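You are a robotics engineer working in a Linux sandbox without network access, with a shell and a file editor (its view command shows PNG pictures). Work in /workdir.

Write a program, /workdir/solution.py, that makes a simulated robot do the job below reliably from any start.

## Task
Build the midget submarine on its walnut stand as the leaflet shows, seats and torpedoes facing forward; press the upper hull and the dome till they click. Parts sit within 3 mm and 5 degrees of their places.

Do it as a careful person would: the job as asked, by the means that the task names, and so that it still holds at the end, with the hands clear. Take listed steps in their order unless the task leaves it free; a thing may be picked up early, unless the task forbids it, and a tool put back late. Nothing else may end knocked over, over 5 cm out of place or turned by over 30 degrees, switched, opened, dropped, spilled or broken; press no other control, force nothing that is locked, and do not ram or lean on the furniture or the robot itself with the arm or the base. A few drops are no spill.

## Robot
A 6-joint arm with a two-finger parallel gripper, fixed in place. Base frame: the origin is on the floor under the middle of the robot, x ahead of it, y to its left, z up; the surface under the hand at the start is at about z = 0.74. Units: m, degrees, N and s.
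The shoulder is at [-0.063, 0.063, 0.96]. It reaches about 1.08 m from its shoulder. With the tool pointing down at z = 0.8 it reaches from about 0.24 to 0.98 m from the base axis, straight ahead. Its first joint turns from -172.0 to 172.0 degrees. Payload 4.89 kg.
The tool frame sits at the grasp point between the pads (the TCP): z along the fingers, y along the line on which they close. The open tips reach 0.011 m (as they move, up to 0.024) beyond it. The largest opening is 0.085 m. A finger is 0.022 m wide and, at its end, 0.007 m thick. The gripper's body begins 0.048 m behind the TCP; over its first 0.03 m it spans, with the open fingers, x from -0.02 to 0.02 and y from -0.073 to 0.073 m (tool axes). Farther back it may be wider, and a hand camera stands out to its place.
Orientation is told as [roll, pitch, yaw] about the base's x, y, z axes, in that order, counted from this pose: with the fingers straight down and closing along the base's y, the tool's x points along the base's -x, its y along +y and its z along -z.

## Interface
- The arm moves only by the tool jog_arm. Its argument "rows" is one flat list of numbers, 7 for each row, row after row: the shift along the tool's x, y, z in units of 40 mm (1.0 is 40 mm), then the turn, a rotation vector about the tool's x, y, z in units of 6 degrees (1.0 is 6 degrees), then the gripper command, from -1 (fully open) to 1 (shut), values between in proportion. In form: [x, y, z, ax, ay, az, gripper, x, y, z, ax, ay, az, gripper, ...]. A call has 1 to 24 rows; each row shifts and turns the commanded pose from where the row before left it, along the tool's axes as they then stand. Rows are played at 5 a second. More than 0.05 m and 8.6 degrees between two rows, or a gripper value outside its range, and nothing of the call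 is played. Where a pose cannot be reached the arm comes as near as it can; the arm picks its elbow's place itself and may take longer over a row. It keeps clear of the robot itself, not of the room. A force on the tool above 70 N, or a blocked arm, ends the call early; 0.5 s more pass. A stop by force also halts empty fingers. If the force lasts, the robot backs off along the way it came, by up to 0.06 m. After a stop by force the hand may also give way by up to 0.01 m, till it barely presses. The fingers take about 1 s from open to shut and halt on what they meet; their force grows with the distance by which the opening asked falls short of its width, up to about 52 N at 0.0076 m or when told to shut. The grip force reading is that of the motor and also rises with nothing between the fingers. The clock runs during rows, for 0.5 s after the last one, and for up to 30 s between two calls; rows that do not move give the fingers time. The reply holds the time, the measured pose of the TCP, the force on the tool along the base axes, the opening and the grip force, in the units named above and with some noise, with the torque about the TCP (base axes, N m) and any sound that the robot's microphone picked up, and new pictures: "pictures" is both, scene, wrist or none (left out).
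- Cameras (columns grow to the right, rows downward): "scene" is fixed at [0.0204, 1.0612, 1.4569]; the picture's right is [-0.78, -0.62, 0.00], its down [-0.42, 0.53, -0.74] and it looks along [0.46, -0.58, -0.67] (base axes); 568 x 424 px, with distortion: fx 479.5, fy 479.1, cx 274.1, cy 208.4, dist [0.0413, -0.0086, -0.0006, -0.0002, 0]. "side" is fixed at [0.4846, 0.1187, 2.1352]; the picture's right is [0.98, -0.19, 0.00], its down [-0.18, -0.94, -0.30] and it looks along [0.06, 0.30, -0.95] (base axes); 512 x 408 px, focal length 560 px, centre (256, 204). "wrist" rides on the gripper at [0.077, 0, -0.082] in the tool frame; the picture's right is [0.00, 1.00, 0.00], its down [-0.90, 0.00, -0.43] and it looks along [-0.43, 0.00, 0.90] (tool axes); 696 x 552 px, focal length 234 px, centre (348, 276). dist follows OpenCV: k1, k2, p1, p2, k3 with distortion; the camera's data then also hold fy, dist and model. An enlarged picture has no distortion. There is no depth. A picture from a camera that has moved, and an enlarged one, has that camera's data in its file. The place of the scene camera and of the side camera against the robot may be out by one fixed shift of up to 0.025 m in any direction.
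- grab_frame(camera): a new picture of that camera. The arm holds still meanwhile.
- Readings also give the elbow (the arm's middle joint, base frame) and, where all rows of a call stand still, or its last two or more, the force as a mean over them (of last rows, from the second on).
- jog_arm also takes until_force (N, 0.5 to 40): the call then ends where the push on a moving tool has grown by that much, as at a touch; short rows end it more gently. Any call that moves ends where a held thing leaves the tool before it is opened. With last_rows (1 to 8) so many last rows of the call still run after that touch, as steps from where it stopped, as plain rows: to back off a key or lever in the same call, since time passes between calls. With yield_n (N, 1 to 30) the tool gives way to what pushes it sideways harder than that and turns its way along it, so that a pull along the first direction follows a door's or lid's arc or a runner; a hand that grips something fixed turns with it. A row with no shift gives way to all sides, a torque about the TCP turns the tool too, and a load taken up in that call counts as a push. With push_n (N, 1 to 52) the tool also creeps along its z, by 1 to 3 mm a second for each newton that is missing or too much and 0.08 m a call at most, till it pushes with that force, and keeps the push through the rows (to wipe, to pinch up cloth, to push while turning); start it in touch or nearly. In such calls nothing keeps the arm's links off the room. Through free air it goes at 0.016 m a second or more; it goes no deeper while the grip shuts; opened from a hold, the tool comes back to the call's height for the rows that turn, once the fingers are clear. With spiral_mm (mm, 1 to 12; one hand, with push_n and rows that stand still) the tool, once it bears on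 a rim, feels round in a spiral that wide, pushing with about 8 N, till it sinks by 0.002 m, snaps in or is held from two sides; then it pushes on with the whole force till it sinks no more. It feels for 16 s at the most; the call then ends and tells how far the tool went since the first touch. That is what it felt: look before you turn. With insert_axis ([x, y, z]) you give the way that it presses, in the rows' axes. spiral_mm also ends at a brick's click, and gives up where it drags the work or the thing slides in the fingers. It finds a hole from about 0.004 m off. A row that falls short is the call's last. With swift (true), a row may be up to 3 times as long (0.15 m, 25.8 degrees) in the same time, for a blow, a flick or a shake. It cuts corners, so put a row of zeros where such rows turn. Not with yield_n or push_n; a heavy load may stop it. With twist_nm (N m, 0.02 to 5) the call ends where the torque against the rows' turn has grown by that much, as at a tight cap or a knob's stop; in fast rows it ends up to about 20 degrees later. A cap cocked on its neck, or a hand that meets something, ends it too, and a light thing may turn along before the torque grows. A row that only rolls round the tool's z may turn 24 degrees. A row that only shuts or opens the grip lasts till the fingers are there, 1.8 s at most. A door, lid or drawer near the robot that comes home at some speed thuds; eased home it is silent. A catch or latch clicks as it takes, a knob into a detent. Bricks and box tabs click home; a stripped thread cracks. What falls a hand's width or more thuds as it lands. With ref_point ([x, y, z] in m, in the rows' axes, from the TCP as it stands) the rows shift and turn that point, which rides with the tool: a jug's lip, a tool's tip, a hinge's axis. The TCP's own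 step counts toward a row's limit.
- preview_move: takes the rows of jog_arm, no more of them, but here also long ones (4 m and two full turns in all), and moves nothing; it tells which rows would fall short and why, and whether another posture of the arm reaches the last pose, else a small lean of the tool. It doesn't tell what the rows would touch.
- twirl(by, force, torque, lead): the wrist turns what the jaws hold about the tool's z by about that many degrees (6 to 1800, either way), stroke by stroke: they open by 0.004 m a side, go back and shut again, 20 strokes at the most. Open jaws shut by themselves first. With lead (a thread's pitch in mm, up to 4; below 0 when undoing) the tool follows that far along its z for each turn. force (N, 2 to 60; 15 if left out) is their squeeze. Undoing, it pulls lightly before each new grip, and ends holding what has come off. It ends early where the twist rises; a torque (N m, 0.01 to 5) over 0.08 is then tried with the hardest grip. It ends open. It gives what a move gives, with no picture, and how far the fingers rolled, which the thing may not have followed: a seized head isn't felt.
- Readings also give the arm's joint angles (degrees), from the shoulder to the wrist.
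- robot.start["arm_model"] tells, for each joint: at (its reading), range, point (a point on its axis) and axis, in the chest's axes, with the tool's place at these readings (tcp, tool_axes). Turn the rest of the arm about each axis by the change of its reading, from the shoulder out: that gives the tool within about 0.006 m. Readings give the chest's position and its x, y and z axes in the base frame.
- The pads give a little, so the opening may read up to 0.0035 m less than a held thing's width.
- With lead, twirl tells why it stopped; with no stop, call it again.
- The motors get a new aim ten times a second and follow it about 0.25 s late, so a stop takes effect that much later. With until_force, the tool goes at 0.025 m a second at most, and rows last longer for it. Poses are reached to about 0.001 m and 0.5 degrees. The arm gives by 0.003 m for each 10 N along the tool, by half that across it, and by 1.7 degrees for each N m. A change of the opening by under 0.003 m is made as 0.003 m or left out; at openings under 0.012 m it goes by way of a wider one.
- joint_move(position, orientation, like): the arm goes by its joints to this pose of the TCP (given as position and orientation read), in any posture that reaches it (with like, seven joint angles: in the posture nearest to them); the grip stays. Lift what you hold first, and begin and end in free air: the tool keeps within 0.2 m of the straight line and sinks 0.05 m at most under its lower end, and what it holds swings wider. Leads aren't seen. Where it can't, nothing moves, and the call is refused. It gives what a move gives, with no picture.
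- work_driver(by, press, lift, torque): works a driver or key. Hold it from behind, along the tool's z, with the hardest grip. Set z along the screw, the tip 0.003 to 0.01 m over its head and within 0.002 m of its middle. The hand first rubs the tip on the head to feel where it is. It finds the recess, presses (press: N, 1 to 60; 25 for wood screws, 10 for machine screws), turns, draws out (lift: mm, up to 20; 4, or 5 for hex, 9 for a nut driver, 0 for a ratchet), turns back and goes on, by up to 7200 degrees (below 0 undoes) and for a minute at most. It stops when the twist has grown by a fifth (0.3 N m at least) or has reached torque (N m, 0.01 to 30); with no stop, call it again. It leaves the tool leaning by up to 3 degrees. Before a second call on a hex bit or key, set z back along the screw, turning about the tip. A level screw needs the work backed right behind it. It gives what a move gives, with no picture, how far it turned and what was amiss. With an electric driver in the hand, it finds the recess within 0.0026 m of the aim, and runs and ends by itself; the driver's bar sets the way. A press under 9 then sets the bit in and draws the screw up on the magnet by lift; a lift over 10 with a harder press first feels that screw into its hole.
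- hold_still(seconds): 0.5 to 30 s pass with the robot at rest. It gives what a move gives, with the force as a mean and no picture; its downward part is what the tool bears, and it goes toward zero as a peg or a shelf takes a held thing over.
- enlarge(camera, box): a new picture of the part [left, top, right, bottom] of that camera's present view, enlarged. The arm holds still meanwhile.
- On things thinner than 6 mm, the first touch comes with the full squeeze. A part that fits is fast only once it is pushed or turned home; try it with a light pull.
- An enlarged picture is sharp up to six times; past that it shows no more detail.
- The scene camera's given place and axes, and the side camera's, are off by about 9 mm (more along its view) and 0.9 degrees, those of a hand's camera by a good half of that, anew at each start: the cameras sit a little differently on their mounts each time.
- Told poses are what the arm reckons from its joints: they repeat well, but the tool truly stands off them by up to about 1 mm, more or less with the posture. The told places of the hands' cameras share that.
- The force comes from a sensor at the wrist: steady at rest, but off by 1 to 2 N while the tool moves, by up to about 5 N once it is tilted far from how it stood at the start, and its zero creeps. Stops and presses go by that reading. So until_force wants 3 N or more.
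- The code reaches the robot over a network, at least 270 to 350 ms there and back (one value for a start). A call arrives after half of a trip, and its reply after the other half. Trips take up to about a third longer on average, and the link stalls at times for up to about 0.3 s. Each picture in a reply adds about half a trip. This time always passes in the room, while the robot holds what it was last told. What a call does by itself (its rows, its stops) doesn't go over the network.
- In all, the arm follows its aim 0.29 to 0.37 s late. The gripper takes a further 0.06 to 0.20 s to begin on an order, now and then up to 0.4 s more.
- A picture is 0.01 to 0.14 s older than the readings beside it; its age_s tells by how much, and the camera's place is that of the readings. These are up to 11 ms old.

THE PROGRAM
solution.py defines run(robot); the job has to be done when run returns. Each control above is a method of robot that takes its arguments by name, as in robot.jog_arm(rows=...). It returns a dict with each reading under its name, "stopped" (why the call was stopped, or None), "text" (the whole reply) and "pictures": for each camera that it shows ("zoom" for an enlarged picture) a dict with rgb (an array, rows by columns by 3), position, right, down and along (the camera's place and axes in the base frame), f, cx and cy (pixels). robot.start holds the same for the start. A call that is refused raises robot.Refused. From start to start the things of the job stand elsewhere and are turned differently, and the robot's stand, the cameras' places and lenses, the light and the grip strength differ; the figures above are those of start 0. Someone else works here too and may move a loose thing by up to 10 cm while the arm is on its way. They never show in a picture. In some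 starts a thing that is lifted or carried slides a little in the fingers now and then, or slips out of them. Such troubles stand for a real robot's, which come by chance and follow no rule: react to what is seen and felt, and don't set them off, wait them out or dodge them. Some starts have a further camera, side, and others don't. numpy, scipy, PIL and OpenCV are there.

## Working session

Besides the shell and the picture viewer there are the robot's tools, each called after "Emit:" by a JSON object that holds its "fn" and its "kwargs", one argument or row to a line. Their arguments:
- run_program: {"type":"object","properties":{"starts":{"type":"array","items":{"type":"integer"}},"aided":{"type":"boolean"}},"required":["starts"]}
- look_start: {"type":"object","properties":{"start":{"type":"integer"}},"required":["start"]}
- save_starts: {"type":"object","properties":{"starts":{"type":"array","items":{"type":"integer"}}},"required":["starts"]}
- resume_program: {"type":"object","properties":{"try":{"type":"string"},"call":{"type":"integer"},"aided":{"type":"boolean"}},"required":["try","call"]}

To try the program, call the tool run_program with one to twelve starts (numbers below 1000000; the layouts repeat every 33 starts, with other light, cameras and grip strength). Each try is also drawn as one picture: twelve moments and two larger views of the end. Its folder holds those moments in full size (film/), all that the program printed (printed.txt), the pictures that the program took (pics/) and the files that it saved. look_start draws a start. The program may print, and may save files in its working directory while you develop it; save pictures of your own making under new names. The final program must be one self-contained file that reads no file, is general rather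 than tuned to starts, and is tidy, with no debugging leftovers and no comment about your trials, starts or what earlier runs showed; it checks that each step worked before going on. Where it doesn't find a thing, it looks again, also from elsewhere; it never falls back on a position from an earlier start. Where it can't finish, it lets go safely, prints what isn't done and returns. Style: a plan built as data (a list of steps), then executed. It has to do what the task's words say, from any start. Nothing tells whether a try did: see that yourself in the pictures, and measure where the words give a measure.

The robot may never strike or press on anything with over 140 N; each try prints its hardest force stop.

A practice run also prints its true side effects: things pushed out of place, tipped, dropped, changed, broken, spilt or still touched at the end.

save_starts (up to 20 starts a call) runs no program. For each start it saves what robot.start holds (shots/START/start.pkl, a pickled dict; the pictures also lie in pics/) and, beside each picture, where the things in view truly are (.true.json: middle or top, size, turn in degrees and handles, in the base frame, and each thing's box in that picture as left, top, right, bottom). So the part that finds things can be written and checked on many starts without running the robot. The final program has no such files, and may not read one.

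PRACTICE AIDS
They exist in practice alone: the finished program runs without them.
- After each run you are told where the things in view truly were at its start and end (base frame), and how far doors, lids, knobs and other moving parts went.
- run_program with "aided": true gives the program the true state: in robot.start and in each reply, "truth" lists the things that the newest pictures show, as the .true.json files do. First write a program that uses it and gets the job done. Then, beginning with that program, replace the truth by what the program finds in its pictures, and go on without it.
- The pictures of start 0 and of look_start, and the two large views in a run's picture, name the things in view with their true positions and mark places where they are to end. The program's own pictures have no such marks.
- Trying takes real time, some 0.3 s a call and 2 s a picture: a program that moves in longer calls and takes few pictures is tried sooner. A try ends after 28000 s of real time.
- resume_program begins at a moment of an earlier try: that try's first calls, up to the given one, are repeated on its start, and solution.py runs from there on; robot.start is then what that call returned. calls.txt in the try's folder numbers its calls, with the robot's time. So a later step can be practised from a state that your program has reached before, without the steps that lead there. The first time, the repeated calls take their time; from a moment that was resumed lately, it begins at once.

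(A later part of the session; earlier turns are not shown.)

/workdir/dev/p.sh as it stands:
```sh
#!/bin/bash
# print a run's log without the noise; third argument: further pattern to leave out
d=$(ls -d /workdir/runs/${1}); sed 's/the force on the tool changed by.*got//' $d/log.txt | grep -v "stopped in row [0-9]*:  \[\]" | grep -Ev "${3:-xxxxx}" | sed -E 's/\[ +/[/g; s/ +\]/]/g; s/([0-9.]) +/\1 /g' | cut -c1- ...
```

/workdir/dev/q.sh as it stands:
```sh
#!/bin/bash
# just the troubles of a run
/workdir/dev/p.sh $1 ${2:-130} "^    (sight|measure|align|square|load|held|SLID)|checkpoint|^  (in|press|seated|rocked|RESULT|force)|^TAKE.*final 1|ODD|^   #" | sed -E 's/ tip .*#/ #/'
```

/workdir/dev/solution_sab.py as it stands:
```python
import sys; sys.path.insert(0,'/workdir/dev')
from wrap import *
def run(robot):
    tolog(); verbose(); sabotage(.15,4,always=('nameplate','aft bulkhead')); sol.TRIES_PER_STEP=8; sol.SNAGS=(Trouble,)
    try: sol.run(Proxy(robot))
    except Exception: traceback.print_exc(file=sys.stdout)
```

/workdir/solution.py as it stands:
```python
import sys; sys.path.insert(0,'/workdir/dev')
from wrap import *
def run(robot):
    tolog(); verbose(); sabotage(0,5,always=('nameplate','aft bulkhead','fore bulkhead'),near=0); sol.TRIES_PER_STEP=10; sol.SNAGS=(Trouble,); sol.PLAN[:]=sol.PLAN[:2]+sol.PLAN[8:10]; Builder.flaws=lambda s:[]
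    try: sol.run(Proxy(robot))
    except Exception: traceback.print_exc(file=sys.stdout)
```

Emit:
{"fn": "run_program", "kwargs": {
  "starts": [3353,3349,3352,3346,3344,3333,3336,3345]
}}

```text
start 3353: the program ran to its end; ended at 1057 s after 460 calls; force stops 0; side effects: none; picture: runs/036_start3353/film.png
truly, at the start (base frame, m): lower hull middle [0.199, 0.529, 0.77], turned -45.0 degrees; blue electric motor middle [0.283, 0.587, 0.764], turned 19.0 degrees; green diesel engine middle [0.313, 0.635, 0.764], turned 80.0 degrees; cream bulkhead middle [0.341, 0.758, 0.766], turned -45.0 degrees; crew seat middle [0.352, 0.692, 0.764], turned 94.0 degrees; red battery bank middle [0.146, 0.72, 0.762], turned -76.0 degrees; cream bulkhead middle [0.291, 0.808, 0.766], turned -45.0 degrees; crew seat middle [0.209, 0.704, 0.764], turned -8.0 degrees; red battery bank middle [0.232, 0.872, 0.753], turned 51.0 degrees; conning tower middle [0.563, 0.351, 0.769], turned -127.0 degrees; silver periscope middle [0.673, 0.32, 0.785], turned -45.0 degrees; black air mast middle [0.59, 0.234, 0.772], turned -96.0 degrees; bow casing middle [0.67, 0.161, 0.749], turned -142.0 degrees; tail fin middle [0.649, 0.366, 0.767], turned 24.0 degrees; ring propeller middle [0.554, 0.257, 0.764], turned 154.0 degrees; red-nosed torpedo middle [0.443, 0.656, 0.765], turned -45.0 degrees
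truly, at the end (base frame, m): lower hull middle [0.44, 0.507, 0.807], turned -45.0 degrees; blue electric motor middle [0.283, 0.587, 0.764], turned 19.0 degrees; green diesel engine middle [0.313, 0.635, 0.764], turned 80.0 degrees; cream bulkhead middle [0.436, 0.511, 0.825], turned -45.0 degrees; crew seat middle [0.352, 0.692, 0.764], turned 94.0 degrees; red battery bank middle [0.146, 0.72, 0.762], turned -76.0 degrees; cream bulkhead middle [0.476, 0.47, 0.825], turned -45.0 degrees; crew seat middle [0.209, 0.704, 0.764], turned -8.0 degrees; red battery bank middle [0.232, 0.872, 0.753], turned 51.0 degrees; conning tower middle [0.563, 0.351, 0.769], turned -127.0 degrees; silver periscope middle [0.673, 0.32, 0.785], turned -45.0 degrees; black air mast middle [0.59, 0.234, 0.772], turned -96.0 degrees; bow casing middle [0.67, 0.161, 0.749], turned -142.0 degrees; tail fin middle [0.649, 0.366, 0.767], turned 24.0 degrees; ring propeller middle [0.554, 0.257, 0.764], turned 154.0 degrees; red-nosed torpedo middle [0.443, 0.656, 0.765], turned -45.0 degrees

start 3349: the program ran to its end; ended at 1582 s after 774 calls; force stops 0; side effects: none; picture: runs/036_start3349/film.png
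truly, at the start (base frame, m): lower hull middle [0.175, 0.559, 0.77], turned -43.0 degrees; blue electric motor middle [0.363, 0.421, 0.764], turned -79.0 degrees; green diesel engine middle [0.315, 0.642, 0.764], turned 81.0 degrees; cream bulkhead middle [0.412, 0.687, 0.766], turned -45.0 degrees; crew seat middle [0.322, 0.33, 0.764], turned 97.0 degrees; red battery bank middle [0.241, 0.692, 0.762], turned 139.0 degrees; cream bulkhead middle [0.362, 0.737, 0.766], turned -45.0 degrees; crew seat middle [0.441, 0.747, 0.751], turned 29.0 degrees; red battery bank middle [0.371, 0.701, 0.762], turned 50.0 degrees; conning tower middle [0.751, 0.191, 0.769], turned 132.0 degrees; silver periscope middle [0.744, 0.249, 0.785], turned -45.0 degrees; black air mast middle [0.602, 0.256, 0.772], turned 135.0 degrees; bow casing middle [0.675, 0.269, 0.756], turned 157.0 degrees; tail fin middle [0.672, 0.108, 0.767], turned 161.0 degrees; ring propeller middle [0.721, 0.31, 0.764], turned 0.0 degrees; red-nosed torpedo middle [0.513, 0.586, 0.765], turned -45.0 degrees
truly, at the end (base frame, m): lower hull middle [0.51, 0.437, 0.807], turned -45.0 degrees; blue electric motor middle [0.363, 0.421, 0.764], turned -79.0 degrees; green diesel engine middle [0.315, 0.642, 0.764], turned 81.0 degrees; cream bulkhead middle [0.582, 0.856, 0.756], turned -46.0 degrees; crew seat middle [0.322, 0.33, 0.764], turned 97.0 degrees; red battery bank middle [0.241, 0.692, 0.762], turned 139.0 degrees; cream bulkhead middle [0.362, 0.737, 0.766], turned -45.0 degrees; crew seat middle [0.441, 0.747, 0.751], turned 29.0 degrees; red battery bank middle [0.371, 0.701, 0.762], turned 50.0 degrees; conning tower middle [0.751, 0.191, 0.769], turned 132.0 degrees; silver periscope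 middle [0.744, 0.249, 0.785], turned -45.0 degrees; black air mast middle [0.602, 0.256, 0.772], turned 135.0 degrees; bow casing middle [0.675, 0.269, 0.756], turned 157.0 degrees; tail fin middle [0.672, 0.108, 0.767], turned 161.0 degrees; ring propeller middle [0.721, 0.31, 0.764], turned 0.0 degrees; red-nosed torpedo middle [0.513, 0.586, 0.765], turned -45.0 degrees

start 3352: the program ran to its end; ended at 1389 s after 696 calls; force stops 0; side effects: none; picture: runs/036_start3352/film.png
truly, at the start (base frame, m): lower hull middle [0.376, 0.494, 0.77], turned -45.0 degrees; blue electric motor middle [0.325, 0.673, 0.764], turned -130.0 degrees; green diesel engine middle [0.408, 0.688, 0.764], turned -162.0 degrees; cream bulkhead middle [0.518, 0.723, 0.766], turned -45.0 degrees; crew seat middle [0.384, 0.735, 0.764], turned 32.0 degrees; red battery bank middle [0.524, 0.785, 0.753], turned -35.0 degrees; cream bulkhead middle [0.468, 0.772, 0.766], turned -45.0 degrees; crew seat middle [0.479, 0.592, 0.764], turned 109.0 degrees; red battery bank middle [0.532, 0.647, 0.762], turned -64.0 degrees; conning tower middle [0.765, 0.37, 0.769], turned 49.0 degrees; silver periscope middle [0.85, 0.284, 0.785], turned -45.0 degrees; black air mast middle [0.878, 0.374, 0.772], turned 68.0 degrees; bow casing middle [0.888, 0.193, 0.756], turned 139.0 degrees; tail fin middle [0.973, 0.255, 0.761], turned -8.0 degrees; ring propeller middle [0.938, 0.301, 0.764], turned 132.0 degrees; red-nosed torpedo middle [0.619, 0.621, 0.765], turned -45.0 degrees
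truly, at the end (base frame, m): lower hull middle [0.616, 0.471, 0.809], turned -45.0 degrees; blue electric motor middle [0.325, 0.673, 0.764], turned -130.0 degrees; green diesel engine middle [0.408, 0.688, 0.764], turned -162.0 degrees; cream bulkhead middle [0.686, 0.892, 0.756], turned -45.0 degrees; crew seat middle [0.384, 0.735, 0.764], turned 32.0 degrees; red battery bank middle [0.524, 0.785, 0.753], turned -35.0 degrees; cream bulkhead middle [0.468, 0.772, 0.766], turned -45.0 degrees; crew seat middle [0.479, 0.592, 0.764], turned 109.0 degrees; red battery bank middle [0.532, 0.647, 0.762], turned -64.0 degrees; conning tower middle [0.765, 0.37, 0.769], turned 49.0 degrees; silver periscope middle [0.85, 0.284, 0.785], turned -45.0 degrees; black air mast middle [0.878, 0.374, 0.772], turned 68.0 degrees; bow casing middle [0.888, 0.193, 0.756], turned 138.0 degrees; tail fin middle [0.974, 0.256, 0.761], turned -7.0 degrees; ring propeller middle [0.938, 0.301, 0.764], turned 132.0 degrees; red-nosed torpedo middle [0.619, 0.621, 0.765], turned -45.0 degrees

start 3346: the program ran to its end; ended at 966 s after 420 calls; force stops 0; side effects: none; picture: runs/036_start3346/film.png
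truly, at the start (base frame, m): lower hull middle [0.235, 0.564, 0.77], turned -45.0 degrees; blue electric motor middle [0.364, 0.643, 0.764], turned -21.0 degrees; green diesel engine middle [0.243, 0.813, 0.764], turned -50.0 degrees; cream bulkhead middle [0.376, 0.793, 0.766], turned -45.0 degrees; crew seat middle [0.424, 0.454, 0.764], turned -38.0 degrees; red battery bank middle [0.298, 0.863, 0.762], turned -14.0 degrees; cream bulkhead middle [0.327, 0.843, 0.766], turned -45.0 degrees; crew seat middle [0.411, 0.696, 0.764], turned -133.0 degrees; red battery bank middle [0.33, 0.68, 0.762], turned 164.0 degrees; conning tower middle [0.601, 0.285, 0.769], turned -45.0 degrees; silver periscope middle [0.709, 0.355, 0.785], turned -45.0 degrees; black air mast middle [0.572, 0.373, 0.772], turned 136.0 degrees; bow casing middle [0.781, 0.301, 0.756], turned -77.0 degrees; tail fin middle [0.705, 0.416, 0.767], turned -134.0 degrees; ring propeller middle [0.472, 0.411, 0.764], turned 18.0 degrees; red-nosed torpedo middle [0.478, 0.692, 0.765], turned -45.0 degrees
truly, at the end (base frame, m): lower hull middle [0.474, 0.542, 0.807], turned -45.0 degrees; blue electric motor middle [0.241, 0.713, 0.764], turned -15.0 degrees; green diesel engine middle [0.243, 0.813, 0.764], turned -50.0 degrees; cream bulkhead middle [0.47, 0.547, 0.825], turned -45.0 degrees; crew seat middle [0.424, 0.454, 0.764], turned -38.0 degrees; red battery bank middle [0.298, 0.863, 0.762], turned -14.0 degrees; cream bulkhead middle [0.511, 0.506, 0.825], turned -45.0 degrees; crew seat middle [0.411, 0.697, 0.764], turned -133.0 degrees; red battery bank middle [0.33, 0.68, 0.762], turned 164.0 degrees; conning tower middle [0.601, 0.285, 0.769], turned -45.0 degrees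; silver periscope middle [0.709, 0.355, 0.785], turned -45.0 degrees; black air mast middle [0.572, 0.373, 0.772], turned 136.0 degrees; bow casing middle [0.781, 0.301, 0.756], turned -77.0 degrees; tail fin middle [0.705, 0.416, 0.767], turned -134.0 degrees; ring propeller middle [0.472, 0.411, 0.764], turned 18.0 degrees; red-nosed torpedo middle [0.478, 0.692, 0.765], turned -45.0 degrees

start 3344: the program ran to its end; ended at 2019 s after 972 calls; force stops 0; side effects: none; picture: runs/036_start3344/film.png
truly, at the start (base frame, m): lower hull middle [0.27, 0.6, 0.77], turned -45.0 degrees; blue electric motor middle [0.416, 0.765, 0.764], turned 10.0 degrees; green diesel engine middle [0.37, 0.786, 0.764], turned 36.0 degrees; cream bulkhead middle [0.412, 0.829, 0.766], turned -45.0 degrees; crew seat middle [0.271, 0.912, 0.751], turned -67.0 degrees; red battery bank middle [0.38, 0.672, 0.762], turned -21.0 degrees; cream bulkhead middle [0.362, 0.878, 0.766], turned -45.0 degrees; crew seat middle [0.347, 0.954, 0.758], turned 172.0 degrees; red battery bank middle [0.272, 0.757, 0.762], turned 82.0 degrees; conning tower middle [0.637, 0.321, 0.769], turned -45.0 degrees; silver periscope middle [0.744, 0.39, 0.785], turned -45.0 degrees; black air mast middle [0.677, 0.469, 0.772], turned 138.0 degrees; bow casing middle [0.682, 0.36, 0.756], turned -45.0 degrees; tail fin middle [0.823, 0.372, 0.767], turned -157.0 degrees; ring propeller middle [0.47, 0.466, 0.764], turned 30.0 degrees; red-nosed torpedo middle [0.513, 0.727, 0.765], turned -45.0 degrees
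truly, at the end (base frame, m): lower hull middle [0.509, 0.578, 0.807], turned -45.0 degrees; blue electric motor middle [0.416, 0.765, 0.764], turned 10.0 degrees; green diesel engine middle [0.37, 0.786, 0.764], turned 36.0 degrees; cream bulkhead middle [0.505, 0.583, 0.825], turned -45.0 degrees; crew seat middle [0.271, 0.912, 0.751], turned -67.0 degrees; red battery bank middle [0.38, 0.672, 0.762], turned -21.0 degrees; cream bulkhead middle [0.404, 1.101, 0.742], turned -120.0 degrees; crew seat middle [0.347, 0.954, 0.758], turned 172.0 degrees; red battery bank middle [0.272, 0.757, 0.762], turned 82.0 degrees; conning tower middle [0.637, 0.321, 0.769], turned -45.0 degrees; silver periscope middle [0.744, 0.39, 0.785], turned -45.0 degrees; black air mast middle [0.677, 0.469, 0.772], turned 138.0 degrees; bow casing middle [0.682, 0.36, 0.756], turned -45.0 degrees; tail fin middle [0.823, 0.372, 0.767], turned -157.0 degrees; ring propeller middle [0.462, 0.453, 0.764], turned 105.0 degrees; red-nosed torpedo middle [0.513, 0.727, 0.765], turned -45.0 degrees

start 3333: the program ran to its end; ended at 998 s after 450 calls; force stops 0; side effects: none; picture: runs/036_start3333/film.png
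truly, at the start (base frame, m): lower hull middle [0.315, 0.592, 0.77], turned -45.0 degrees; blue electric motor middle [0.395, 0.797, 0.764], turned -160.0 degrees; green diesel engine middle [0.451, 0.709, 0.764], turned 129.0 degrees; cream bulkhead middle [0.482, 0.829, 0.766], turned -45.0 degrees; crew seat middle [0.349, 0.688, 0.764], turned 70.0 degrees; red battery bank middle [0.338, 0.83, 0.762], turned -11.0 degrees; cream bulkhead middle [0.433, 0.878, 0.766], turned -45.0 degrees; crew seat middle [0.274, 0.792, 0.764], turned -160.0 degrees; red battery bank middle [0.391, 0.883, 0.762], turned 142.0 degrees; conning tower middle [0.718, 0.444, 0.769], turned 26.0 degrees; silver periscope middle [0.815, 0.39, 0.785], turned -45.0 degrees; black air mast middle [0.689, 0.565, 0.772], turned 142.0 degrees; bow casing middle [0.734, 0.331, 0.756], turned -31.0 degrees; tail fin middle [0.96, 0.455, 0.748], turned -116.0 degrees; ring propeller middle [0.867, 0.414, 0.764], turned -67.0 degrees; red-nosed torpedo middle [0.584, 0.727, 0.765], turned -45.0 degrees
truly, at the end (base frame, m): lower hull middle [0.58, 0.577, 0.807], turned -45.0 degrees; blue electric motor middle [0.395, 0.797, 0.764], turned -160.0 degrees; green diesel engine middle [0.451, 0.709, 0.764], turned 129.0 degrees; cream bulkhead middle [0.617, 0.54, 0.825], turned -45.0 degrees; crew seat middle [0.349, 0.688, 0.764], turned 70.0 degrees; red battery bank middle [0.338, 0.83, 0.762], turned -11.0 degrees; cream bulkhead middle [0.575, 0.581, 0.825], turned -45.0 degrees; crew seat middle [0.274, 0.792, 0.764], turned -160.0 degrees; red battery bank middle [0.391, 0.883, 0.762], turned 142.0 degrees; conning tower middle [0.718, 0.444, 0.769], turned 26.0 degrees; silver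 periscope middle [0.815, 0.39, 0.785], turned -45.0 degrees; black air mast middle [0.689, 0.565, 0.772], turned 142.0 degrees; bow casing middle [0.734, 0.331, 0.756], turned -31.0 degrees; tail fin middle [0.96, 0.455, 0.748], turned -116.0 degrees; ring propeller middle [0.867, 0.414, 0.764], turned -67.0 degrees; red-nosed torpedo middle [0.584, 0.727, 0.765], turned -45.0 degrees

start 3336: the program ran to its end; ended at 1003 s after 464 calls; force stops 0; side effects: none; picture: runs/036_start3336/film.png
truly, at the start (base frame, m): lower hull middle [0.341, 0.6, 0.77], turned -45.0 degrees; blue electric motor middle [0.363, 0.735, 0.764], turned -66.0 degrees; green diesel engine middle [0.281, 0.796, 0.764], turned 32.0 degrees; cream bulkhead middle [0.482, 0.829, 0.766], turned -45.0 degrees; crew seat middle [0.444, 0.781, 0.764], turned 54.0 degrees; red battery bank middle [0.465, 0.725, 0.762], turned 1.0 degrees; cream bulkhead middle [0.433, 0.878, 0.766], turned -45.0 degrees; crew seat middle [0.443, 0.954, 0.751], turned 39.0 degrees; red battery bank middle [0.383, 0.813, 0.762], turned 78.0 degrees; conning tower middle [0.782, 0.23, 0.769], turned 141.0 degrees; silver periscope middle [0.815, 0.39, 0.785], turned -45.0 degrees; black air mast middle [0.794, 0.459, 0.772], turned 110.0 degrees; bow casing middle [0.918, 0.419, 0.756], turned 144.0 degrees; tail fin middle [0.896, 0.29, 0.745], turned -134.0 degrees; ring propeller middle [0.694, 0.351, 0.764], turned 9.0 degrees; red-nosed torpedo middle [0.584, 0.727, 0.765], turned -45.0 degrees
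truly, at the end (base frame, m): lower hull middle [0.581, 0.577, 0.807], turned -45.0 degrees; blue electric motor middle [0.363, 0.735, 0.764], turned -66.0 degrees; green diesel engine middle [0.281, 0.796, 0.764], turned 32.0 degrees; cream bulkhead middle [0.577, 0.582, 0.825], turned -45.0 degrees; crew seat middle [0.444, 0.781, 0.764], turned 54.0 degrees; red battery bank middle [0.465, 0.725, 0.762], turned 1.0 degrees; cream bulkhead middle [0.618, 0.541, 0.825], turned -45.0 degrees; crew seat middle [0.443, 0.954, 0.751], turned 39.0 degrees; red battery bank middle [0.383, 0.813, 0.762], turned 78.0 degrees; conning tower middle [0.782, 0.23, 0.769], turned 141.0 degrees; silver periscope middle [0.815, 0.39, 0.785], turned -45.0 degrees; black air mast middle [0.794, 0.459, 0.772], turned 110.0 degrees; bow casing middle [0.918, 0.419, 0.756], turned 144.0 degrees; tail fin middle [0.896, 0.29, 0.745], turned -134.0 degrees; ring propeller middle [0.694, 0.351, 0.764], turned 9.0 degrees; red-nosed torpedo middle [0.584, 0.727, 0.765], turned -45.0 degrees

start 3345: the program ran to its end; ended at 1707 s after 821 calls; force stops 0; side effects: none; picture: runs/036_start3345/film.png
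truly, at the start (base frame, m): lower hull middle [0.376, 0.564, 0.77], turned -45.0 degrees; blue electric motor middle [0.421, 0.804, 0.764], turned -40.0 degrees; green diesel engine middle [0.387, 0.753, 0.764], turned -112.0 degrees; cream bulkhead middle [0.518, 0.793, 0.766], turned -45.0 degrees; crew seat middle [0.508, 0.837, 0.764], turned 111.0 degrees; red battery bank middle [0.311, 0.805, 0.754], turned 111.0 degrees; cream bulkhead middle [0.468, 0.843, 0.766], turned -45.0 degrees; crew seat middle [0.422, 0.866, 0.764], turned -83.0 degrees; red battery bank middle [0.477, 0.615, 0.762], turned 97.0 degrees; conning tower middle [0.738, 0.31, 0.769], turned -23.0 degrees; silver periscope middle [0.85, 0.355, 0.785], turned -45.0 degrees; black air mast middle [0.891, 0.263, 0.762], turned 101.0 degrees; bow casing middle [0.782, 0.383, 0.756], turned 94.0 degrees; tail fin middle [0.935, 0.362, 0.767], turned -45.0 degrees; ring propeller middle [0.886, 0.346, 0.764], turned -9.0 degrees; red-nosed torpedo middle [0.619, 0.692, 0.765], turned -45.0 degrees
truly, at the end (base frame, m): lower hull middle [0.616, 0.543, 0.807], turned -45.0 degrees; blue electric motor middle [0.421, 0.804, 0.764], turned -40.0 degrees; green diesel engine middle [0.387, 0.753, 0.764], turned -112.0 degrees; cream bulkhead middle [0.61, 0.547, 0.825], turned -44.0 degrees; crew seat middle [0.508, 0.837, 0.764], turned 111.0 degrees; red battery bank middle [0.311, 0.805, 0.754], turned 111.0 degrees; cream bulkhead middle [0.524, 1.036, 0.756], turned 1.0 degrees; crew seat middle [0.422, 0.866, 0.764], turned -83.0 degrees; red battery bank middle [0.477, 0.615, 0.762], turned 97.0 degrees; conning tower middle [0.738, 0.31, 0.769], turned -23.0 degrees; silver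 periscope middle [0.85, 0.355, 0.785], turned -45.0 degrees; black air mast middle [0.891, 0.263, 0.762], turned 101.0 degrees; bow casing middle [0.782, 0.383, 0.756], turned 94.0 degrees; tail fin middle [0.935, 0.362, 0.767], turned -45.0 degrees; ring propeller middle [0.886, 0.346, 0.764], turned -9.0 degrees; red-nosed torpedo middle [0.619, 0.692, 0.765], turned -45.0 degrees
```

```bash
cd /workdir; cp solution.py dev/solution_sab.py; cp dev/solution_v033.py solution.py; for s in 3353 3346 3333 3336 3349 3352 3344 3345; do echo "=== $s"; dev/q.sh 036_start$s 130 | grep -v "stock taken" | head -36; done
```

```text
=== 3353
DROP nameplate at [37. -26. 60.] #72
nameplate: it slipped out of the fingers
    seek nameplate 0.87 [67. -35. 12.] tilt 0
DROP bulkhead at [-255. 148. 116.] #190
aft bulkhead: it slipped out of the fingers
    seek bulkhead 0.88 [-228. 31. 2.] tilt 89
TAKE bulkhead final 0 cost 17.2 w 39.0 open 49/49 tilt 0>0 #251 t=502
TAKE bulkhead final 0 cost 11.0 w 39.0 open 49/49 tilt 44>45 #272 t=566
DROP bulkhead at [-325. 148. 141.] #320
fore bulkhead: it slipped out of the fingers
    seek bulkhead 0.66 [-318. 314. 8.] tilt 169
TAKE bulkhead final 0 cost 55.9 w 4.3 open 14/14 tilt 39>60 #380 t=810
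TAKE bulkhead final 0 cost 50.2 w 4.3 open 14/14 tilt 47>44 #408 t=904
The submarine is built.
=== 3346
DROP nameplate at [150. -64. 40.] #72
nameplate: it slipped out of the fingers
    seek nameplate 0.82 [149. -63. 12.] tilt 14
DROP bulkhead at [-256. 147. 116.] #206
aft bulkhead: it slipped out of the fingers
    seek torpedo 0.86 [334. 203. -3.] tilt 1
    seek bulkhead 0.93 [-259. 32. 16.] tilt 0
DROP bulkhead at [-243. 124. 141.] #295
fore bulkhead: it slipped out of the fingers
    seek bulkhead 0.92 [-215. 120. 2.] tilt 90
TAKE bulkhead final 0 cost 21.4 w 31.9 open 42/42 tilt 0>0 #355 t=768
TAKE bulkhead final 0 cost 11.2 w 39.0 open 49/49 tilt 44>45 #375 t=843
The submarine is built.
=== 3333
DROP nameplate at [149. -65. 40.] #70
nameplate: it slipped out of the fingers
    seek nameplate 0.79 [149. -65. 12.] tilt 0
    seek periscope 0.52 [290. 75. 35.] tilt 0
DROP bulkhead at [-254. 145. 116.] #193
aft bulkhead: it slipped out of the fingers
    seek bulkhead 0.65 [-349. 219. -8.] tilt 89
TAKE bulkhead final 0 cost 4.9 w 36.4 open 46/-1 tilt 29>-1 #281 t=589
TAKE bulkhead final 0 cost 11.3 w 39.0 open 49/49 tilt 44>44 #302 t=643
DROP bulkhead at [-41. -94. 116.] #325
fore bulkhead: it slipped out of the fingers
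    seek bulkhead 0.79 [62. -39. 2.] tilt 88
TAKE bulkhead final 0 cost 18.0 w 39.0 open 49/49 tilt 0>0 #383 t=820
TAKE bulkhead final 0 cost 12.7 w 39.0 open 49/49 tilt 44>44 #403 t=877
The submarine is built.
=== 3336
DROP nameplate at [75. -39. 60.] #72
nameplate: it slipped out of the fingers
    seek nameplate 0.84 [104. -47. 12.] tilt 0
DROP bulkhead at [-255. 137. 116.] #192
aft bulkhead: it slipped out of the fingers
    seek bulkhead 0.89 [-277. 131. 6.] tilt 102
TAKE bulkhead final 0 cost 17.7 w 39.0 open 49/49 tilt 6>14 #253 t=501
TAKE bulkhead final 0 cost 11.3 w 39.0 open 49/49 tilt 44>44 #272 t=552
DROP bulkhead at [-244. 122. 141.] #320
fore bulkhead: it slipped out of the fingers
    seek bulkhead 0.91 [-237. 125. 2.] tilt 90
TAKE bulkhead final 0 cost 2.8 w 34.7 open 45/-1 tilt 0>-1 #376 t=772
TAKE bulkhead final 0 cost 17.1 w 39.0 open 49/49 tilt 0>0 #397 t=828
TAKE bulkhead final 0 cost 12.1 w 39.0 open 49/49 tilt 44>45 #416 t=882
The submarine is built.
=== 3349
DROP nameplate at [150. -65. 60.] #72
nameplate: it slipped out of the fingers
    seek nameplate 0.78 [150. -65. 12.] tilt 0
DROP bulkhead at [-255. 149. 116.] #191
aft bulkhead: it slipped out of the fingers
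    seek bulkhead 0.34 [-111. 267. 5.] tilt 52
    seek bulkhead None
    seek bulkhead 0.31 [370. -221. 9.] tilt 33
    seek bulkhead 0.29 [-325. 150. 16.] tilt 0
aft bulkhead: there is no way to hold it
aft bulkhead: there is no way to hold it
aft bulkhead: there is no way to hold it
aft bulkhead: there is no way to hold it
aft bulkhead: there is no way to hold it
aft bulkhead: there is no way to hold it
aft bulkhead: there is no way to hold it
aft bulkhead: there is no way to hold it
aft bulkhead: there is no way to hold it
Not done: aft bulkhead, fore bulkhead.
=== 3352
DROP nameplate at [151. -65. 41.] #70
nameplate: it slipped out of the fingers
    seek nameplate 0.82 [150. -63. 12.] tilt 14
DROP bulkhead at [-256. 148. 116.] #192
aft bulkhead: it slipped out of the fingers
    seek bulkhead 0.24 [-325. 151. 16.] tilt 0
aft bulkhead: there is no way to hold it
aft bulkhead: there is no way to hold it
aft bulkhead: there is no way to hold it
aft bulkhead: there is no way to hold it
aft bulkhead: there is no way to hold it
aft bulkhead: there is no way to hold it
aft bulkhead: there is no way to hold it
aft bulkhead: there is no way to hold it
aft bulkhead: there is no way to hold it
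Not done: aft bulkhead, fore bulkhead.
=== 3344
DROP nameplate at [-0. -13. 60.] #72
nameplate: it slipped out of the fingers
    seek nameplate 0.77 [20. -61. 2.] tilt 88
    seek propeller 0.82 [45. -79. 14.] tilt 0
TAKE nameplate final 0 cost 24.2 w 70.0 open 80/80 tilt 0>0 #125 t=243
DROP bulkhead at [-254. 149. 116.] #223
aft bulkhead: it slipped out of the fingers
    seek bulkhead 0.54 [-252. 150. 15.] tilt 15
DROP bulkhead at [-324. 149. 141.] #317
fore bulkhead: it slipped out of the fingers
    seek battery 0.82 [-167. 17. 14.] tilt 0
    seek bulkhead None
    seek bulkhead 0.15 [247. -208. 4.] tilt 13
    seek bulkhead None
fore bulkhead: the bulkhead is not in sight
    seek bulkhead None
    seek dome 0.93 [196. 38. 10.] tilt 1
    seek bulkhead None
fore bulkhead: the bulkhead is not in sight
    seek propeller 0.63 [46. -79. 13.] tilt 0
    seek bulkhead None
    seek bulkhead 0.39 [-16. 43. 75.] tilt 0
fore bulkhead: there is no way to hold it
fore bulkhead: there is no way to hold it
fore bulkhead: there is no way to hold it
fore bulkhead: there is no way to hold it
fore bulkhead: there is no way to hold it
    seek battery 0.84 [-167. 17. 14.] tilt 0
fore bulkhead: there is no way to hold it
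fore bulkhead: there is no way to hold it
Not done: fore bulkhead.
=== 3345
DROP nameplate at [0. -13. 44.] #72
nameplate: it slipped out of the fingers
    seek nameplate 0.66 [-1. -14. 31.] tilt 7
DROP bulkhead at [-252. 139. 116.] #200
aft bulkhead: it slipped out of the fingers
    seek bulkhead 0.68 [-252. 155. 18.] tilt 58
DROP bulkhead at [-279. 124. 141.] #292
fore bulkhead: it slipped out of the fingers
    seek bulkhead 0.16 [-12. 45. 85.] tilt 22
    seek bulkhead 0.12 [-13. 46. 92.] tilt 102
    seek bulkhead 0.22 [-15. 42. 80.] tilt 11
    seek bulkhead 0.17 [-14. 43. 81.] tilt 22
fore bulkhead: the bulkhead is not where it was
    seek bulkhead 0.43 [-15. 42. 75.] tilt 0
fore bulkhead: there is no way to hold it
fore bulkhead: there is no way to hold it
fore bulkhead: there is no way to hold it
fore bulkhead: there is no way to hold it
fore bulkhead: there is no way to hold it
fore bulkhead: there is no way to hold it
fore bulkhead: there is no way to hold it
fore bulkhead: there is no way to hold it
Not done: fore bulkhead.
```

```bash
cd /workdir && cat src/75_pilot.py; grep -h -B3 -A3 "slipped" runs/02[5-9]_*/log.txt runs/03[01]_*/log.txt | grep -E "^TAKE|#[0-9]+ jog|slipped|seek" | sed 's/F \[.*|/|/' | cut -c1-170 | head -70
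```

```text
# ---------------------------------------------------------------- moving about the bench

AIR = 22.0
LEAST_CRUISE = 50.0


@lru_cache(maxsize=None)
def hand_skin(opening):
    return gripper(opening).skin(14.0)


class Pilot:
    """Finds ways through the air for the hand and for the load that it holds."""

    def __init__(self, arm, bench):
        self.arm, self.bench = arm, bench

    def opening(self):
        return round(max(self.arm.opening, self.arm.asked) / 2) * 2

    def points(self, poses, opening=None):
        arm, points = self.arm, hand_skin(opening or self.opening())
        if arm.load:
            points = np.r_[points, carry(inverse(arm.hold), arm.load.kind.coarse_skin)]
        return points @ poses[:, :3, :3].transpose(0, 2, 1) + poses[:, None, :3, 3]

    def gaps(self, poses, limit=AIR, opening=None):
        """For each pose of the tool, the least room round the hand, the load and the arm."""
        points, housings = self.points(poses, opening), self.arm.linkage.solve(poses)[2]
        spikes = (self.bench.spikes(points[..., 2].min() - limit) - poses[:, None, :3, 3]) @ poses[:, :3, :3]
        pokes = gripper(opening or self.opening()).clearance(spikes.reshape(-1, 3), limit).reshape(spikes.shape[:2])
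        return np.min([self.bench.clearance(points, limit).min(1), pokes.min(1, initial=limit),
                       self.bench.clearance(housings, limit + 52).min(1) - 52], axis=0)

    def raised(self, pose, level):
        """The pose lifted till nothing hangs below a level, and drawn in till the arm reaches it."""
        pose = shift(0, 0, max(level - self.points(pose[None])[..., 2].min(), 0)) @ pose
        inward = -unit(pose[:3, 3] * (1, 1, 0))
        options = np.array([shift(inward * distance) @ pose for distance in range(0, 400, 4)])
        return options[self.arm.linkage.reaches(options, 2).argmax()]

    def path_gaps(self, *goals, step=12):
        """The room along a path; there is none where the arm does not reach."""
        poses = np.array([goals[0]] + [pose for A, B in zip(goals, goals[1:]) for pose in self.arm.line(A, B, step)])
        here = np.linalg.norm((poses - self.arm.pose)[:, :3, 3], axis=1) < 20
        return np.where(self.arm.linkage.reaches(poses, 0.5) | here, self.gaps(poses), -99)

    def way_out(self, pose):
        """A pose near this one from which the hand can rise freely: another one only under an overhang."""
        def tightness(out):
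            gaps = self.path_gaps(pose, out, self.raised(out, self.bench.mat[2, 3] + 130), step=7)
            return gaps.min() < room - 1.5, np.sum(np.maximum(8 - gaps, 0) ** 2) + apart(pose, out)[0] / 8

        room = min(self.gaps(pose[None])[0], 8)
        if not tightness(pose)[0]:
            return pose
        sides = [-pose[:3, 2]] + [carry(turn(Z, yaw), X) for yaw in range(0, 360, 45)]
        return min([pose] + [shift(side * distance) @ pose for distance in (20, 45, 80) for side in sides], key=tightness)

    def ascent(self, pose, level):
        """Poses on the way from this one up to a level: straight up, as far as the arm's reach allows."""
        top = self.raised(pose, level)
        if np.allclose(top[:2], pose[:2]):
            return [pose, top]
        return [pose] + [self.raised(pose, height) for height in np.linspace(level - (top - pose)[2, 3], level, 6)[1:]]

    def travel(self, goal):
        """Goes up, across and down again, no higher than need be; failing that, by a detour nearer the base."""
        start, paths = self.arm.pose, []
        leave, enter = self.way_out(start), self.way_out(goal)
        room = np.minimum(self.gaps(np.array([start, goal])), 8) - 3
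        for detour, level in itertools.product((0, 120), self.bench.mat[2, 3] + np.arange(LEAST_CRUISE, 420, 25)):
            up, down = self.ascent(leave, level), self.ascent(enter, level)[::-1]
            across = [shift(-detour * unit(pose[:3, 3] * (1, 1, 0))) @ pose for pose in (up[-1], down[0]) if detour]
            margin = self.path_gaps(up[-1], *across, down[0]).min() - AIR + 1
            if margin > -10:
                margin = min(margin / 3, self.path_gaps(start, *up).min() - room[0], self.path_gaps(*down, goal).min() - room[1])
            paths.append((margin - detour / 100, up + across + down))
            if margin >= 0:
                break
        margin, path = max(paths, key=lambda path: path[0])
        if margin < -3:
            raise Trouble("there is no clear way there")
        self.arm.move(*path, goal)

    def open_hand(self):
        """Opens the empty hand wide, after raising it to where there is room for that."""
        arm = self.arm
        if not arm.load and arm.asked < FULL_OPENING:
            poses = np.array([self.raised(arm.pose, self.bench.mat[2, 3] + height) for height in range(0, 300, 20)])
            room = np.min([self.gaps(poses, 15, opening) for opening in (50, 84)], axis=0)
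            if apart(pose := poses[room.argmax()], arm.pose)[0] > 1:
                self.travel(pose)
            arm.asked = FULL_OPENING
   #95 jog_arm t=193.5 {} 12 [394.7 542.2 867.9] [0.2, 0.4, -45.3] | stopped in row 5: the held thing left the tool; the commanded pose is now the measured one [] 
lower hull: it slipped out of the fingers
    seek lower hull 0.76 [-190. -112.   21.] tilt 0
TAKE nameplate final 1 cost -0.0 w 4.1 open 14/10 tilt 0>0 tip [ 0.  -0.   8.7] axis [ 0. -1.  0.] #64 t=121
   #69 jog_arm t=135.5 {'until_force': 8.0} 8 [616.3 391.3 811.1] [-0.2, -0.1, 135.1] | stopped in row 8: the held thing left the tool; the commanded pose is now the meas
nameplate: it slipped out of the fingers
    seek nameplate 0.82 [150. -65.  12.] tilt 0
   #445 jog_arm t=977.1 {} 16 [459.8 485.1 795.9] [-0.2, 60.5, -90.2] | stopped in row 16: the held thing left the tool; the commanded pose is now the measured one [] 
fore bulkhead: it slipped out of the fingers
   #137 jog_arm t=248.4 {} 8 [440.9 427.2 816.7] [0.0, 0.1, -44.9] | stopped in row 8: the held thing left the tool; the commanded pose is now the measured one [] 
nameplate: it slipped out of the fingers
    seek nameplate 0.20 [  0. -17.  30.] tilt 27
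   #435 jog_arm t=929.7 {} 4 [657.6 501.5 878.5] [0.1, -14.9, 135.0] | stopped in row 4: the held thing left the tool; the commanded pose is now the measured one [] 
fore bulkhead: it slipped out of the fingers
    seek bulkhead None
TAKE nameplate final 1 cost 0.7 w 4.1 open 14/8 tilt 6>0 tip [-0.  -0.  16.1] axis [0. 1. 0.] #659 t=1282
   #665 jog_arm t=1297.3 {'until_force': 8.0} 8 [580.7 495.  836.2] [6.0, 0.1, -45.0] | stopped in row 7: the held thing left the tool; the commanded pose is now the meas
nameplate: it slipped out of the fingers
    seek nameplate None
    seek air mast 0.61 [190.  91.  22.] tilt 0
TAKE nameplate final 1 cost 0.0 w 4.1 open 14/10 tilt 0>0 tip [ 0.  -0.   8.9] axis [ 0. -1.  0.] #64 t=126
   #70 jog_arm t=144.9 {'until_force': 8.0} 8 [510.5 355.  811.1] [-0.1, -0.2, 134.9] | stopped in row 8: the held thing left the tool; the commanded pose is now the meas
nameplate: it slipped out of the fingers
    seek nameplate 0.82 [150. -65.  12.] tilt 0
   #288 jog_arm t=632.3 {} 21 [451.8 659.4 916. ] [-0.8, -0.9, 96.7] | stopped in row 11: the held thing left the tool; the commanded pose is now the measured one ['heard
fore seat: it slipped out of the fingers
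    seek seat 0.83 [-257.   97.   13.] tilt 89
   #332 jog_arm t=791.3 {} 15 [596.6 428.3 927.8] [0.1, -0.1, -45.1] | stopped in row 9: the held thing left the tool; the commanded pose is now the measured one ['heard:
upper hull: it slipped out of the fingers
    seek upper hull 0.71 [ 149. -106.   17.] tilt 0
   #520 jog_arm t=1219.6 {} 24 [516.1 510.7 899.2] [21.7, 20.1, 0.1] | stopped in row 13: the held thing left the tool; the commanded pose is now the measured one ['heard
tail fin: it slipped out of the fingers
    seek tail fin 0.95 [  7. -39.   5.] tilt 101
   #328 jog_arm t=803.6 {} 24 [493.5 454.6 874.8] [0.2, -14.9, 135.1] | stopped in row 24: the held thing left the tool; the commanded pose is now the measured one [] 
aft seat: it slipped out of the fingers
    seek seat 0.30 [-329. -265.   -1.] tilt 167
   #242 jog_arm t=584.4 {} 24 [305.6 722.8 915.5] [-0.1, 0.6, 113.6] | stopped in row 7: the held thing left the tool; the commanded pose is now the measured one ['heard:
aft seat: it slipped out of the fingers
    seek seat 0.70 [-195.  -35.   12.] tilt 89
    seek dome 0.86 [258. -15.  10.] tilt 1
   #299 jog_arm t=706.5 {} 21 [323.9 637.2 831.2] [-1.1, -39.3, 73.2] | stopped in row 5: the held thing left the tool; the commanded pose is now the measured one [] 
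aft seat: it slipped out of the fingers
    seek seat 0.69 [-193.  -34.   12.] tilt 90
TAKE upper hull final 1 cost 0.6 w 10.0 open 20/16 tilt 0>0 tip [ 7.   0.  27.4] axis [ 0. -1.  0.] #649 t=1586
   #655 jog_arm t=1603.3 {'until_force': 8.0} 8 [523.1 331.9 831. ] [0.0, 0.4, 131.7] | stopped in row 8: the held thing left the tool; the commanded pose is now the meas
upper hull: it slipped out of the fingers
    seek upper hull 0.59 [ 169. -122.   17.] tilt 0
   #953 jog_arm t=2250.8 {} 16 [648.1 463.9 964.6] [-0.3, 0.1, 44.6] | stopped in row 10: the held thing left the tool; the commanded pose is now the measured one ['heard
periscope: it slipped out of the fingers
    seek periscope 0.45 [214.  49.   5.] tilt 89
   #97 jog_arm t=219.3 {} 14 [557.4 456.8 867.3] [0.1, -0.4, 135.0] | stopped in row 12: the held thing left the tool; the commanded pose is now the measured one [] 
lower hull: it slipped out of the fingers
    seek lower hull 0.76 [-84.   6.  45.] tilt 11
    seek seat 0.54 [ 336. -271.   -4.] tilt 170
   #928 jog_arm t=2092.9 {} 24 [636.2 271.8 979.8] [-18.8, 27.0, 8.5] | stopped in row 10: the held thing left the tool; the commanded pose is now the measured one ['hear
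propeller: it slipped out of the fingers
    seek propeller 1.04 [242. -58.   6.] tilt 89
nameplate: it slipped out of the fingers
    seek nameplate 0.77 [143. -63.  11.] tilt 14
lower hull: it slipped out of the fingers
    seek lower hull 0.70 [-125.  -47.   24.] tilt 8
    seek battery 0.73 [-169.   25.   12.] tilt 179
    seek propeller 0.81 [177. -98.  14.] tilt 0
   #253 jog_arm t=556.1 {} 13 [445.4 673.  913.4] [0.0, -0.3, 65.7] | None ['heard: thud'] 
motor: it slipped out of the fingers
    seek battery 0.96 [-172.   16.   14.] tilt 0
    seek motor 0.71 [-165.   60.   12.] tilt 90
   #472 jog_arm t=1121.2 {} 17 [420.1 543.1 905.7] [-33.0, -21.4, -1.7] | None ['heard: thud'] 
aft seat: it slipped out of the fingers
    seek seat 0.67 [ 41. -50.  10.] tilt 88
```

```bash
cd /workdir && sed -n '1,/def examine/p' src/80_scout.py
```

```text
# ---------------------------------------------------------------- looking for things and at them

# Spots on the mat with the heading, slant and rise from which they are seen to calibrate the camera.
CALIBRATION = (((-200, -20), -70, 35, 20), ((0, -30), -145, 30, 20), ((0, 0), -95, 35, 15), ((-280, 20), 0, 15, 10),
               ((0, -60), 0, -5, 5), ((280, 20), 0, 15, 10), ((200, -20), 80, 35, 20), ((0, -30), 140, 30, 20))
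# Rows across the mat with their least slant, and the stations along each.
SWEEP = ((-110, 15, (400, 200, 0, -200, -400)), (120, 5, (-400, -200, 0, 200, 400)))
# The parts of the bench, by centre and extent, that are searched one by one for a thing that is hard to find.
TILES = [((x, y), (150, 135)) for x in (-390, -130, 130, 390) for y in (-80, 160)]
UNDERSIDE = np.array([(x, y, 23) for x in range(-115, 116, 23) for y in (20, 40, 60)])  # of the boat, on the stand
HEAP = 125  # how high over the mat a fallen part may lie
SURE = 0.55  # the worth from which a find needs no second thought


def heading_of(mat):
    return np.degrees(np.arctan2(mat[1, 1], mat[0, 1]))


def find_mat(arm, camera):
    """Calibrates the camera on the mat and returns the mat's frame; each time it fails, it looks from elsewhere."""
    views = [View(picture) for picture in arm.robot.start["pictures"].values()]
    for veer in (0, 15, -15, 30):
        with contextlib.suppress(Trouble):
            mat, wide, close = rough_mat(views), [], []
            for spot, heading, slant, rise in CALIBRATION:
                pose = camera.stance(carry(mat, (*spot, 0)), heading_of(mat) + heading + veer, slant, 270, rise)
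                if arm.linkage.reaches(pose[None])[0]:
                    arm.move(pose)
                    wide.append(camera.shoot())
                    close.append(camera.shoot((174, 30), 2))
            views += wide
            camera.mount, mat = calibrate(wide, close, mat)
            return mat
    raise Trouble("the camera could not be calibrated on the mat")


class Scout:
    """Keeps the bench's record of things true to what the camera sees."""

    def __init__(self, camera, pilot):
        self.camera, self.pilot, self.bench, self.arm = camera, pilot, pilot.bench, pilot.arm
        self.headings = itertools.cycle((0, 25, -25, 60, -60))
        self.phantoms = []

    def usable(self, poses):
        poses = np.array(poses)
        poses = poses[self.arm.linkage.reaches(poses, 8)]
        return poses[self.pilot.gaps(poses, 30) >= 30] if len(poses) else poses

    def sweep(self):
        """Pictures of the whole mat and of the table round it, each time from other sides."""
        views, mat, heading = [], self.bench.mat, heading_of(self.bench.mat) + next(self.headings)
        for across, least, stations in SWEEP:
            for along in stations:
                poses = self.usable([self.camera.stance(carry(mat, (along, across, 0)), heading, slant, distance, 15)
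                                     for distance in (265, 340) for slant in range(least, 50, 5)])
                if len(poses):
                    self.pilot.travel(poses[0])
                    views += [self.camera.shoot((left, 50), 2) for left in
                              (174 if along < -300 else 348, 174 if along > 300 else 0)]
        return views

    def take_stock(self, focus=None):
        """Looks the bench over, most closely round a focus; if something stays missing, again and under the boat too."""
        for again in (False, True):
            views = [] if focus is None else self.close_ups(padded(focus[None], 70), 3)
            if again and (stand := self.bench.one(STAND)):
                views += self.close_ups(carry(stand.pose, UNDERSIDE), 4)
            self.account(views + self.sweep(), focus)
            if not self.bench.missing():
                break

    def account(self, views, focus):
        """Finds anew whatever the views do not show where it was."""
        bench = self.bench
        if bench.leaflet is None:
            bench.leaflet = find_leaflet(views, bench.mat)
            if bench.leaflet:
                bench.add_fixture(bench.leaflet, bench.mat)
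        evidence = [Evidence(view, bench.mat) for view in views]
        for item in evidence if bench.leaflet else ():
            item.cover(bench.leaflet, bench.mat)
        stand, lost = bench.one(STAND), []
        for thing in [thing for thing in bench.things if thing.root is not stand]:
            find = judge(thing.kind, thing.pose, evidence, bench.without(thing))
            if not plausible(find) or find.worth < 0.6 * thing.worth:
                bench.things.remove(thing)
                lost.append(thing)
        if stand:
            self.follow(stand, evidence)
        for thing, item in itertools.product(bench.things, evidence):
            item.explain(thing)
        doubtful = []
        for kind in bench.missing():
            if (thing := self.seek(kind, evidence, lost, focus)) and thing.worth < SURE - 0.1:
                doubtful.append(thing)
        for rest in find_rests(evidence, bench.mat):
            if bench.rest_at(rest.middle) is None:
                bench.add_fixture(rest, np.eye(4))
        if stand := bench.one(STAND):
            self.survey(stand)
        for thing in doubtful:
            for _ in range(3):
                with contextlib.suppress(Trouble):
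                    self.examine(thing)
                if thing in bench.things or not (thing := self.seek(thing.kind, evidence, lost, focus)):
                    break

    def follow(self, stand, evidence):
        """Finds the stand with all that is built on it, in case it was moved."""
        bench, whole = self.bench.without(*stand.family), stand.joined(stand.family)
        find = judge(whole, stand.pose, evidence, bench)
        if not convincing(find):
            find = search(whole, evidence, bench)
        if not plausible(find):
            raise Trouble("the stand is not in sight")
        stand.move(find.pose)

    def finds(self, kind, evidence, lost, focus):
        """Searches for a thing: where it was or belongs, round the focus, on the boat, and all over the bench."""
        bench, stand = self.bench, self.bench.one(STAND)
        yield search(kind, evidence, bench)
        guesses = [thing.pose for thing in lost if thing.kind is kind]
        if kind is PERISCOPE:
            guesses += [shift(*rest.middle[:2], bench.mat[2, 3]) for rest in find_rests(evidence, bench.mat)]
        for step in PLAN:
            if step.kind is kind and (carrier := bench.one(step.carrier)) and not carrier.bears(step.place):
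                guesses.append(carrier.pose @ shift(step.place))
        for guess in guesses:
            yield judge(kind, guess, evidence, bench, (5, 3, 2, 1.2, 0.7))
        heaps = [] if focus is None else [(focus, (40, 40, HEAP)), (focus, (100, 100, HEAP))]
        if stand and focus is not None:
            heaps += [(carry(stand.pose, (x, 35, 0)), (110, 90, HEAP)) for x in (-100, 90)]
        for centre, extent in heaps:
            yield search(kind, evidence, bench, carry(inverse(bench.mat), centre)[:2], extent)
        for tile in TILES:
            yield search(kind, evidence, bench, *tile)

    def seek(self, kind, evidence, lost, focus):
        """Puts the best find of a kind on record, if there is one; those far off the mat count for less.

        Finds that did not bear a closer look are passed over, till nothing else is left.
        """
        def rank(find):
            middle = carry(inverse(bench.mat) @ find.pose, kind.shape.middle)
            return find.worth - 0.003 * max((np.abs(middle[:2]) - MAT[:2]).max() - 30, 0)

        bench, best = self.bench, None
        fresh = [item.without([thing for thing in self.phantoms if thing.kind is kind]) for item in evidence]
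        for find in self.finds(kind, fresh, lost, focus):
            best = max(best or find, find, key=rank)
            if rank(best) > SURE:
                break
        if not plausible(best):
            self.phantoms = [thing for thing in self.phantoms if thing.kind is not kind]
            return None
        thing = Thing(kind, kind.nearest_twin(best.pose, bench.mat), best.worth)
        bench.things.append(thing)
        for item in evidence:
            item.explain(thing)
        return thing

    def stances(self, points, count, *left_out):
        """Tool poses from which some points are in plain sight, each from another side."""
        target = (points.min(0) + points.max(0)) / 2
        distance = 150 + 0.6 * np.linalg.norm(points - target, axis=1).max()
        poses = self.usable([self.camera.stance(target, heading, slant, distance + extra, np.clip(35 - slant, 0, 20))
                             for heading in range(0, 360, 20) for slant in (20, 38, 55, 68) for extra in (0, 50, 110)])
        if not len(poses):
            raise Trouble("there is no place to look from")
        near = [(shape, pose) for shape, pose in self.bench.blockers(*left_out)
                if np.linalg.norm(carry(pose, shape.middle) - target) < shape.radius + 150]
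        sights = (poses @ self.camera.mount)[:, :3, 3] - target
        worth = np.array([1.5 * np.mean(~hidden(points, target + sight, near)) - np.linalg.norm(sight) / 300
                          - abs(angle(sight, Z) - 42) / 100 for sight in sights])
        chosen, here, sides = [], self.arm.pose, unit(sights[:, :2])
        for _ in range(count):
            spread = np.min([np.minimum(np.linalg.norm(sides - sides[k], axis=1), 1.35) for k in chosen] or [0], axis=0)
            joints = self.arm.linkage.solve(np.r_[[here], poses])[0]
            chosen.append(np.argmax(worth + spread - np.abs(joints[1:] - joints[0]).max(1) / 600))
            here = poses[chosen[-1]]
        return poses[chosen]

    def close_ups(self, points, count, *left_out):
        views = []
        self.pilot.open_hand()
        for pose in self.stances(points, count, *left_out):
            self.pilot.travel(pose)
            views.append(self.camera.frame_up(padded(points, 14)))
        return views

    def examine(self, thing):
```

```bash
cd /workdir && sed -n '/^def search/,$p' src/55_search.py; grep enlarge runs/035_start3345/calls.txt | awk '$1>470 && $1<530 {printf "%s ",$1}'; grep -n "checkpoint\|measure bulk" runs/035_start3345/log.txt | tail -18 | head -6
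```

```text
def search(kind, evidence, bench, centre=(0, 45), extent=(540, 255)):
    """The best pose for a thing of this kind in a region of the mat's plane."""
    scale = np.clip(kind.shape.radius / 20, 1, 3)
    schedule = [(6 * scale, 120), (4 * scale, 80), (3 * scale, 60), (2 * scale, 40), (2, 30), (1.5, 24), (1, 20)]
    guesses = climb(kind, *scatter(kind, evidence, bench, centre, extent, 4000), evidence, bench, schedule)
    best = max((judge(kind, guess, evidence, bench) for guess in guesses[:6]), key=lambda find: find.worth)
    return disambiguate(kind, best, evidence, bench)


def disambiguate(kind, best, evidence, bench, thorough=False):
    """Tries the other ways round in which a thing would fill about the same room."""
    size, middle = kind.shape.high - kind.shape.low, kind.shape.middle
    poses = []
    for R in QUARTER_TURNS:
        pose = best.pose @ about(kind.balance, frame(R))
        alike = np.abs(np.log(np.abs(R) @ size / size)).max() < 0.4 and (kind.tips or R[2, 2] > 0.5)
        if alike and not any(kind.same(pose, other, 99, 10) for other in poses):
            poses.append(pose)
    evidence = best_views(kind, best.pose, evidence, 6)
    scale = np.clip(kind.shape.radius / 40, 1, 3)
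    turns, middles = np.array([p[:3, :3] for p in poses]), np.array([carry(p, middle) for p in poses])
    guesses = climb(kind, turns, middles, evidence, bench, [(step * scale, 30) for step in (3, 2, 1.5, 1, 0.7)])
    guesses = guesses[:5] + (poses if thorough or not kind.small else [])
    return max([best] + [judge(kind, guess, evidence, bench) for guess in guesses], key=lambda find: find.worth)
472 474 477 479 481 483 486 488 490 493 495 497 499 501 503 505 506 508 509 511 512 514 515 517 518 520 521 523 524 526 527 529 145:    measure bulkhead #423: t[-0.01 -0.02 -0.01] r[-0.06  0.01  0.01] sup 0.93 len 109
155:    measure bulkhead #479: t[-0. -0.  0.] r[-0.01  0.   -0.  ] sup 0.79 len 122
175:== checkpoint 488 before aft bulkhead t=1100 cpu=177 mem=634
176:    measure bulkhead #497: t[ 0. -0. -0.] r[-0. -0.  0.] sup 0.80 len 152
180:    measure bulkhead #546: t[ 0.   -0.    0.01] r[-0.05 -0.01  0.  ] sup 0.80 len 146
198:== checkpoint 554 before aft bulkhead t=1263 cpu=212 mem=647
```

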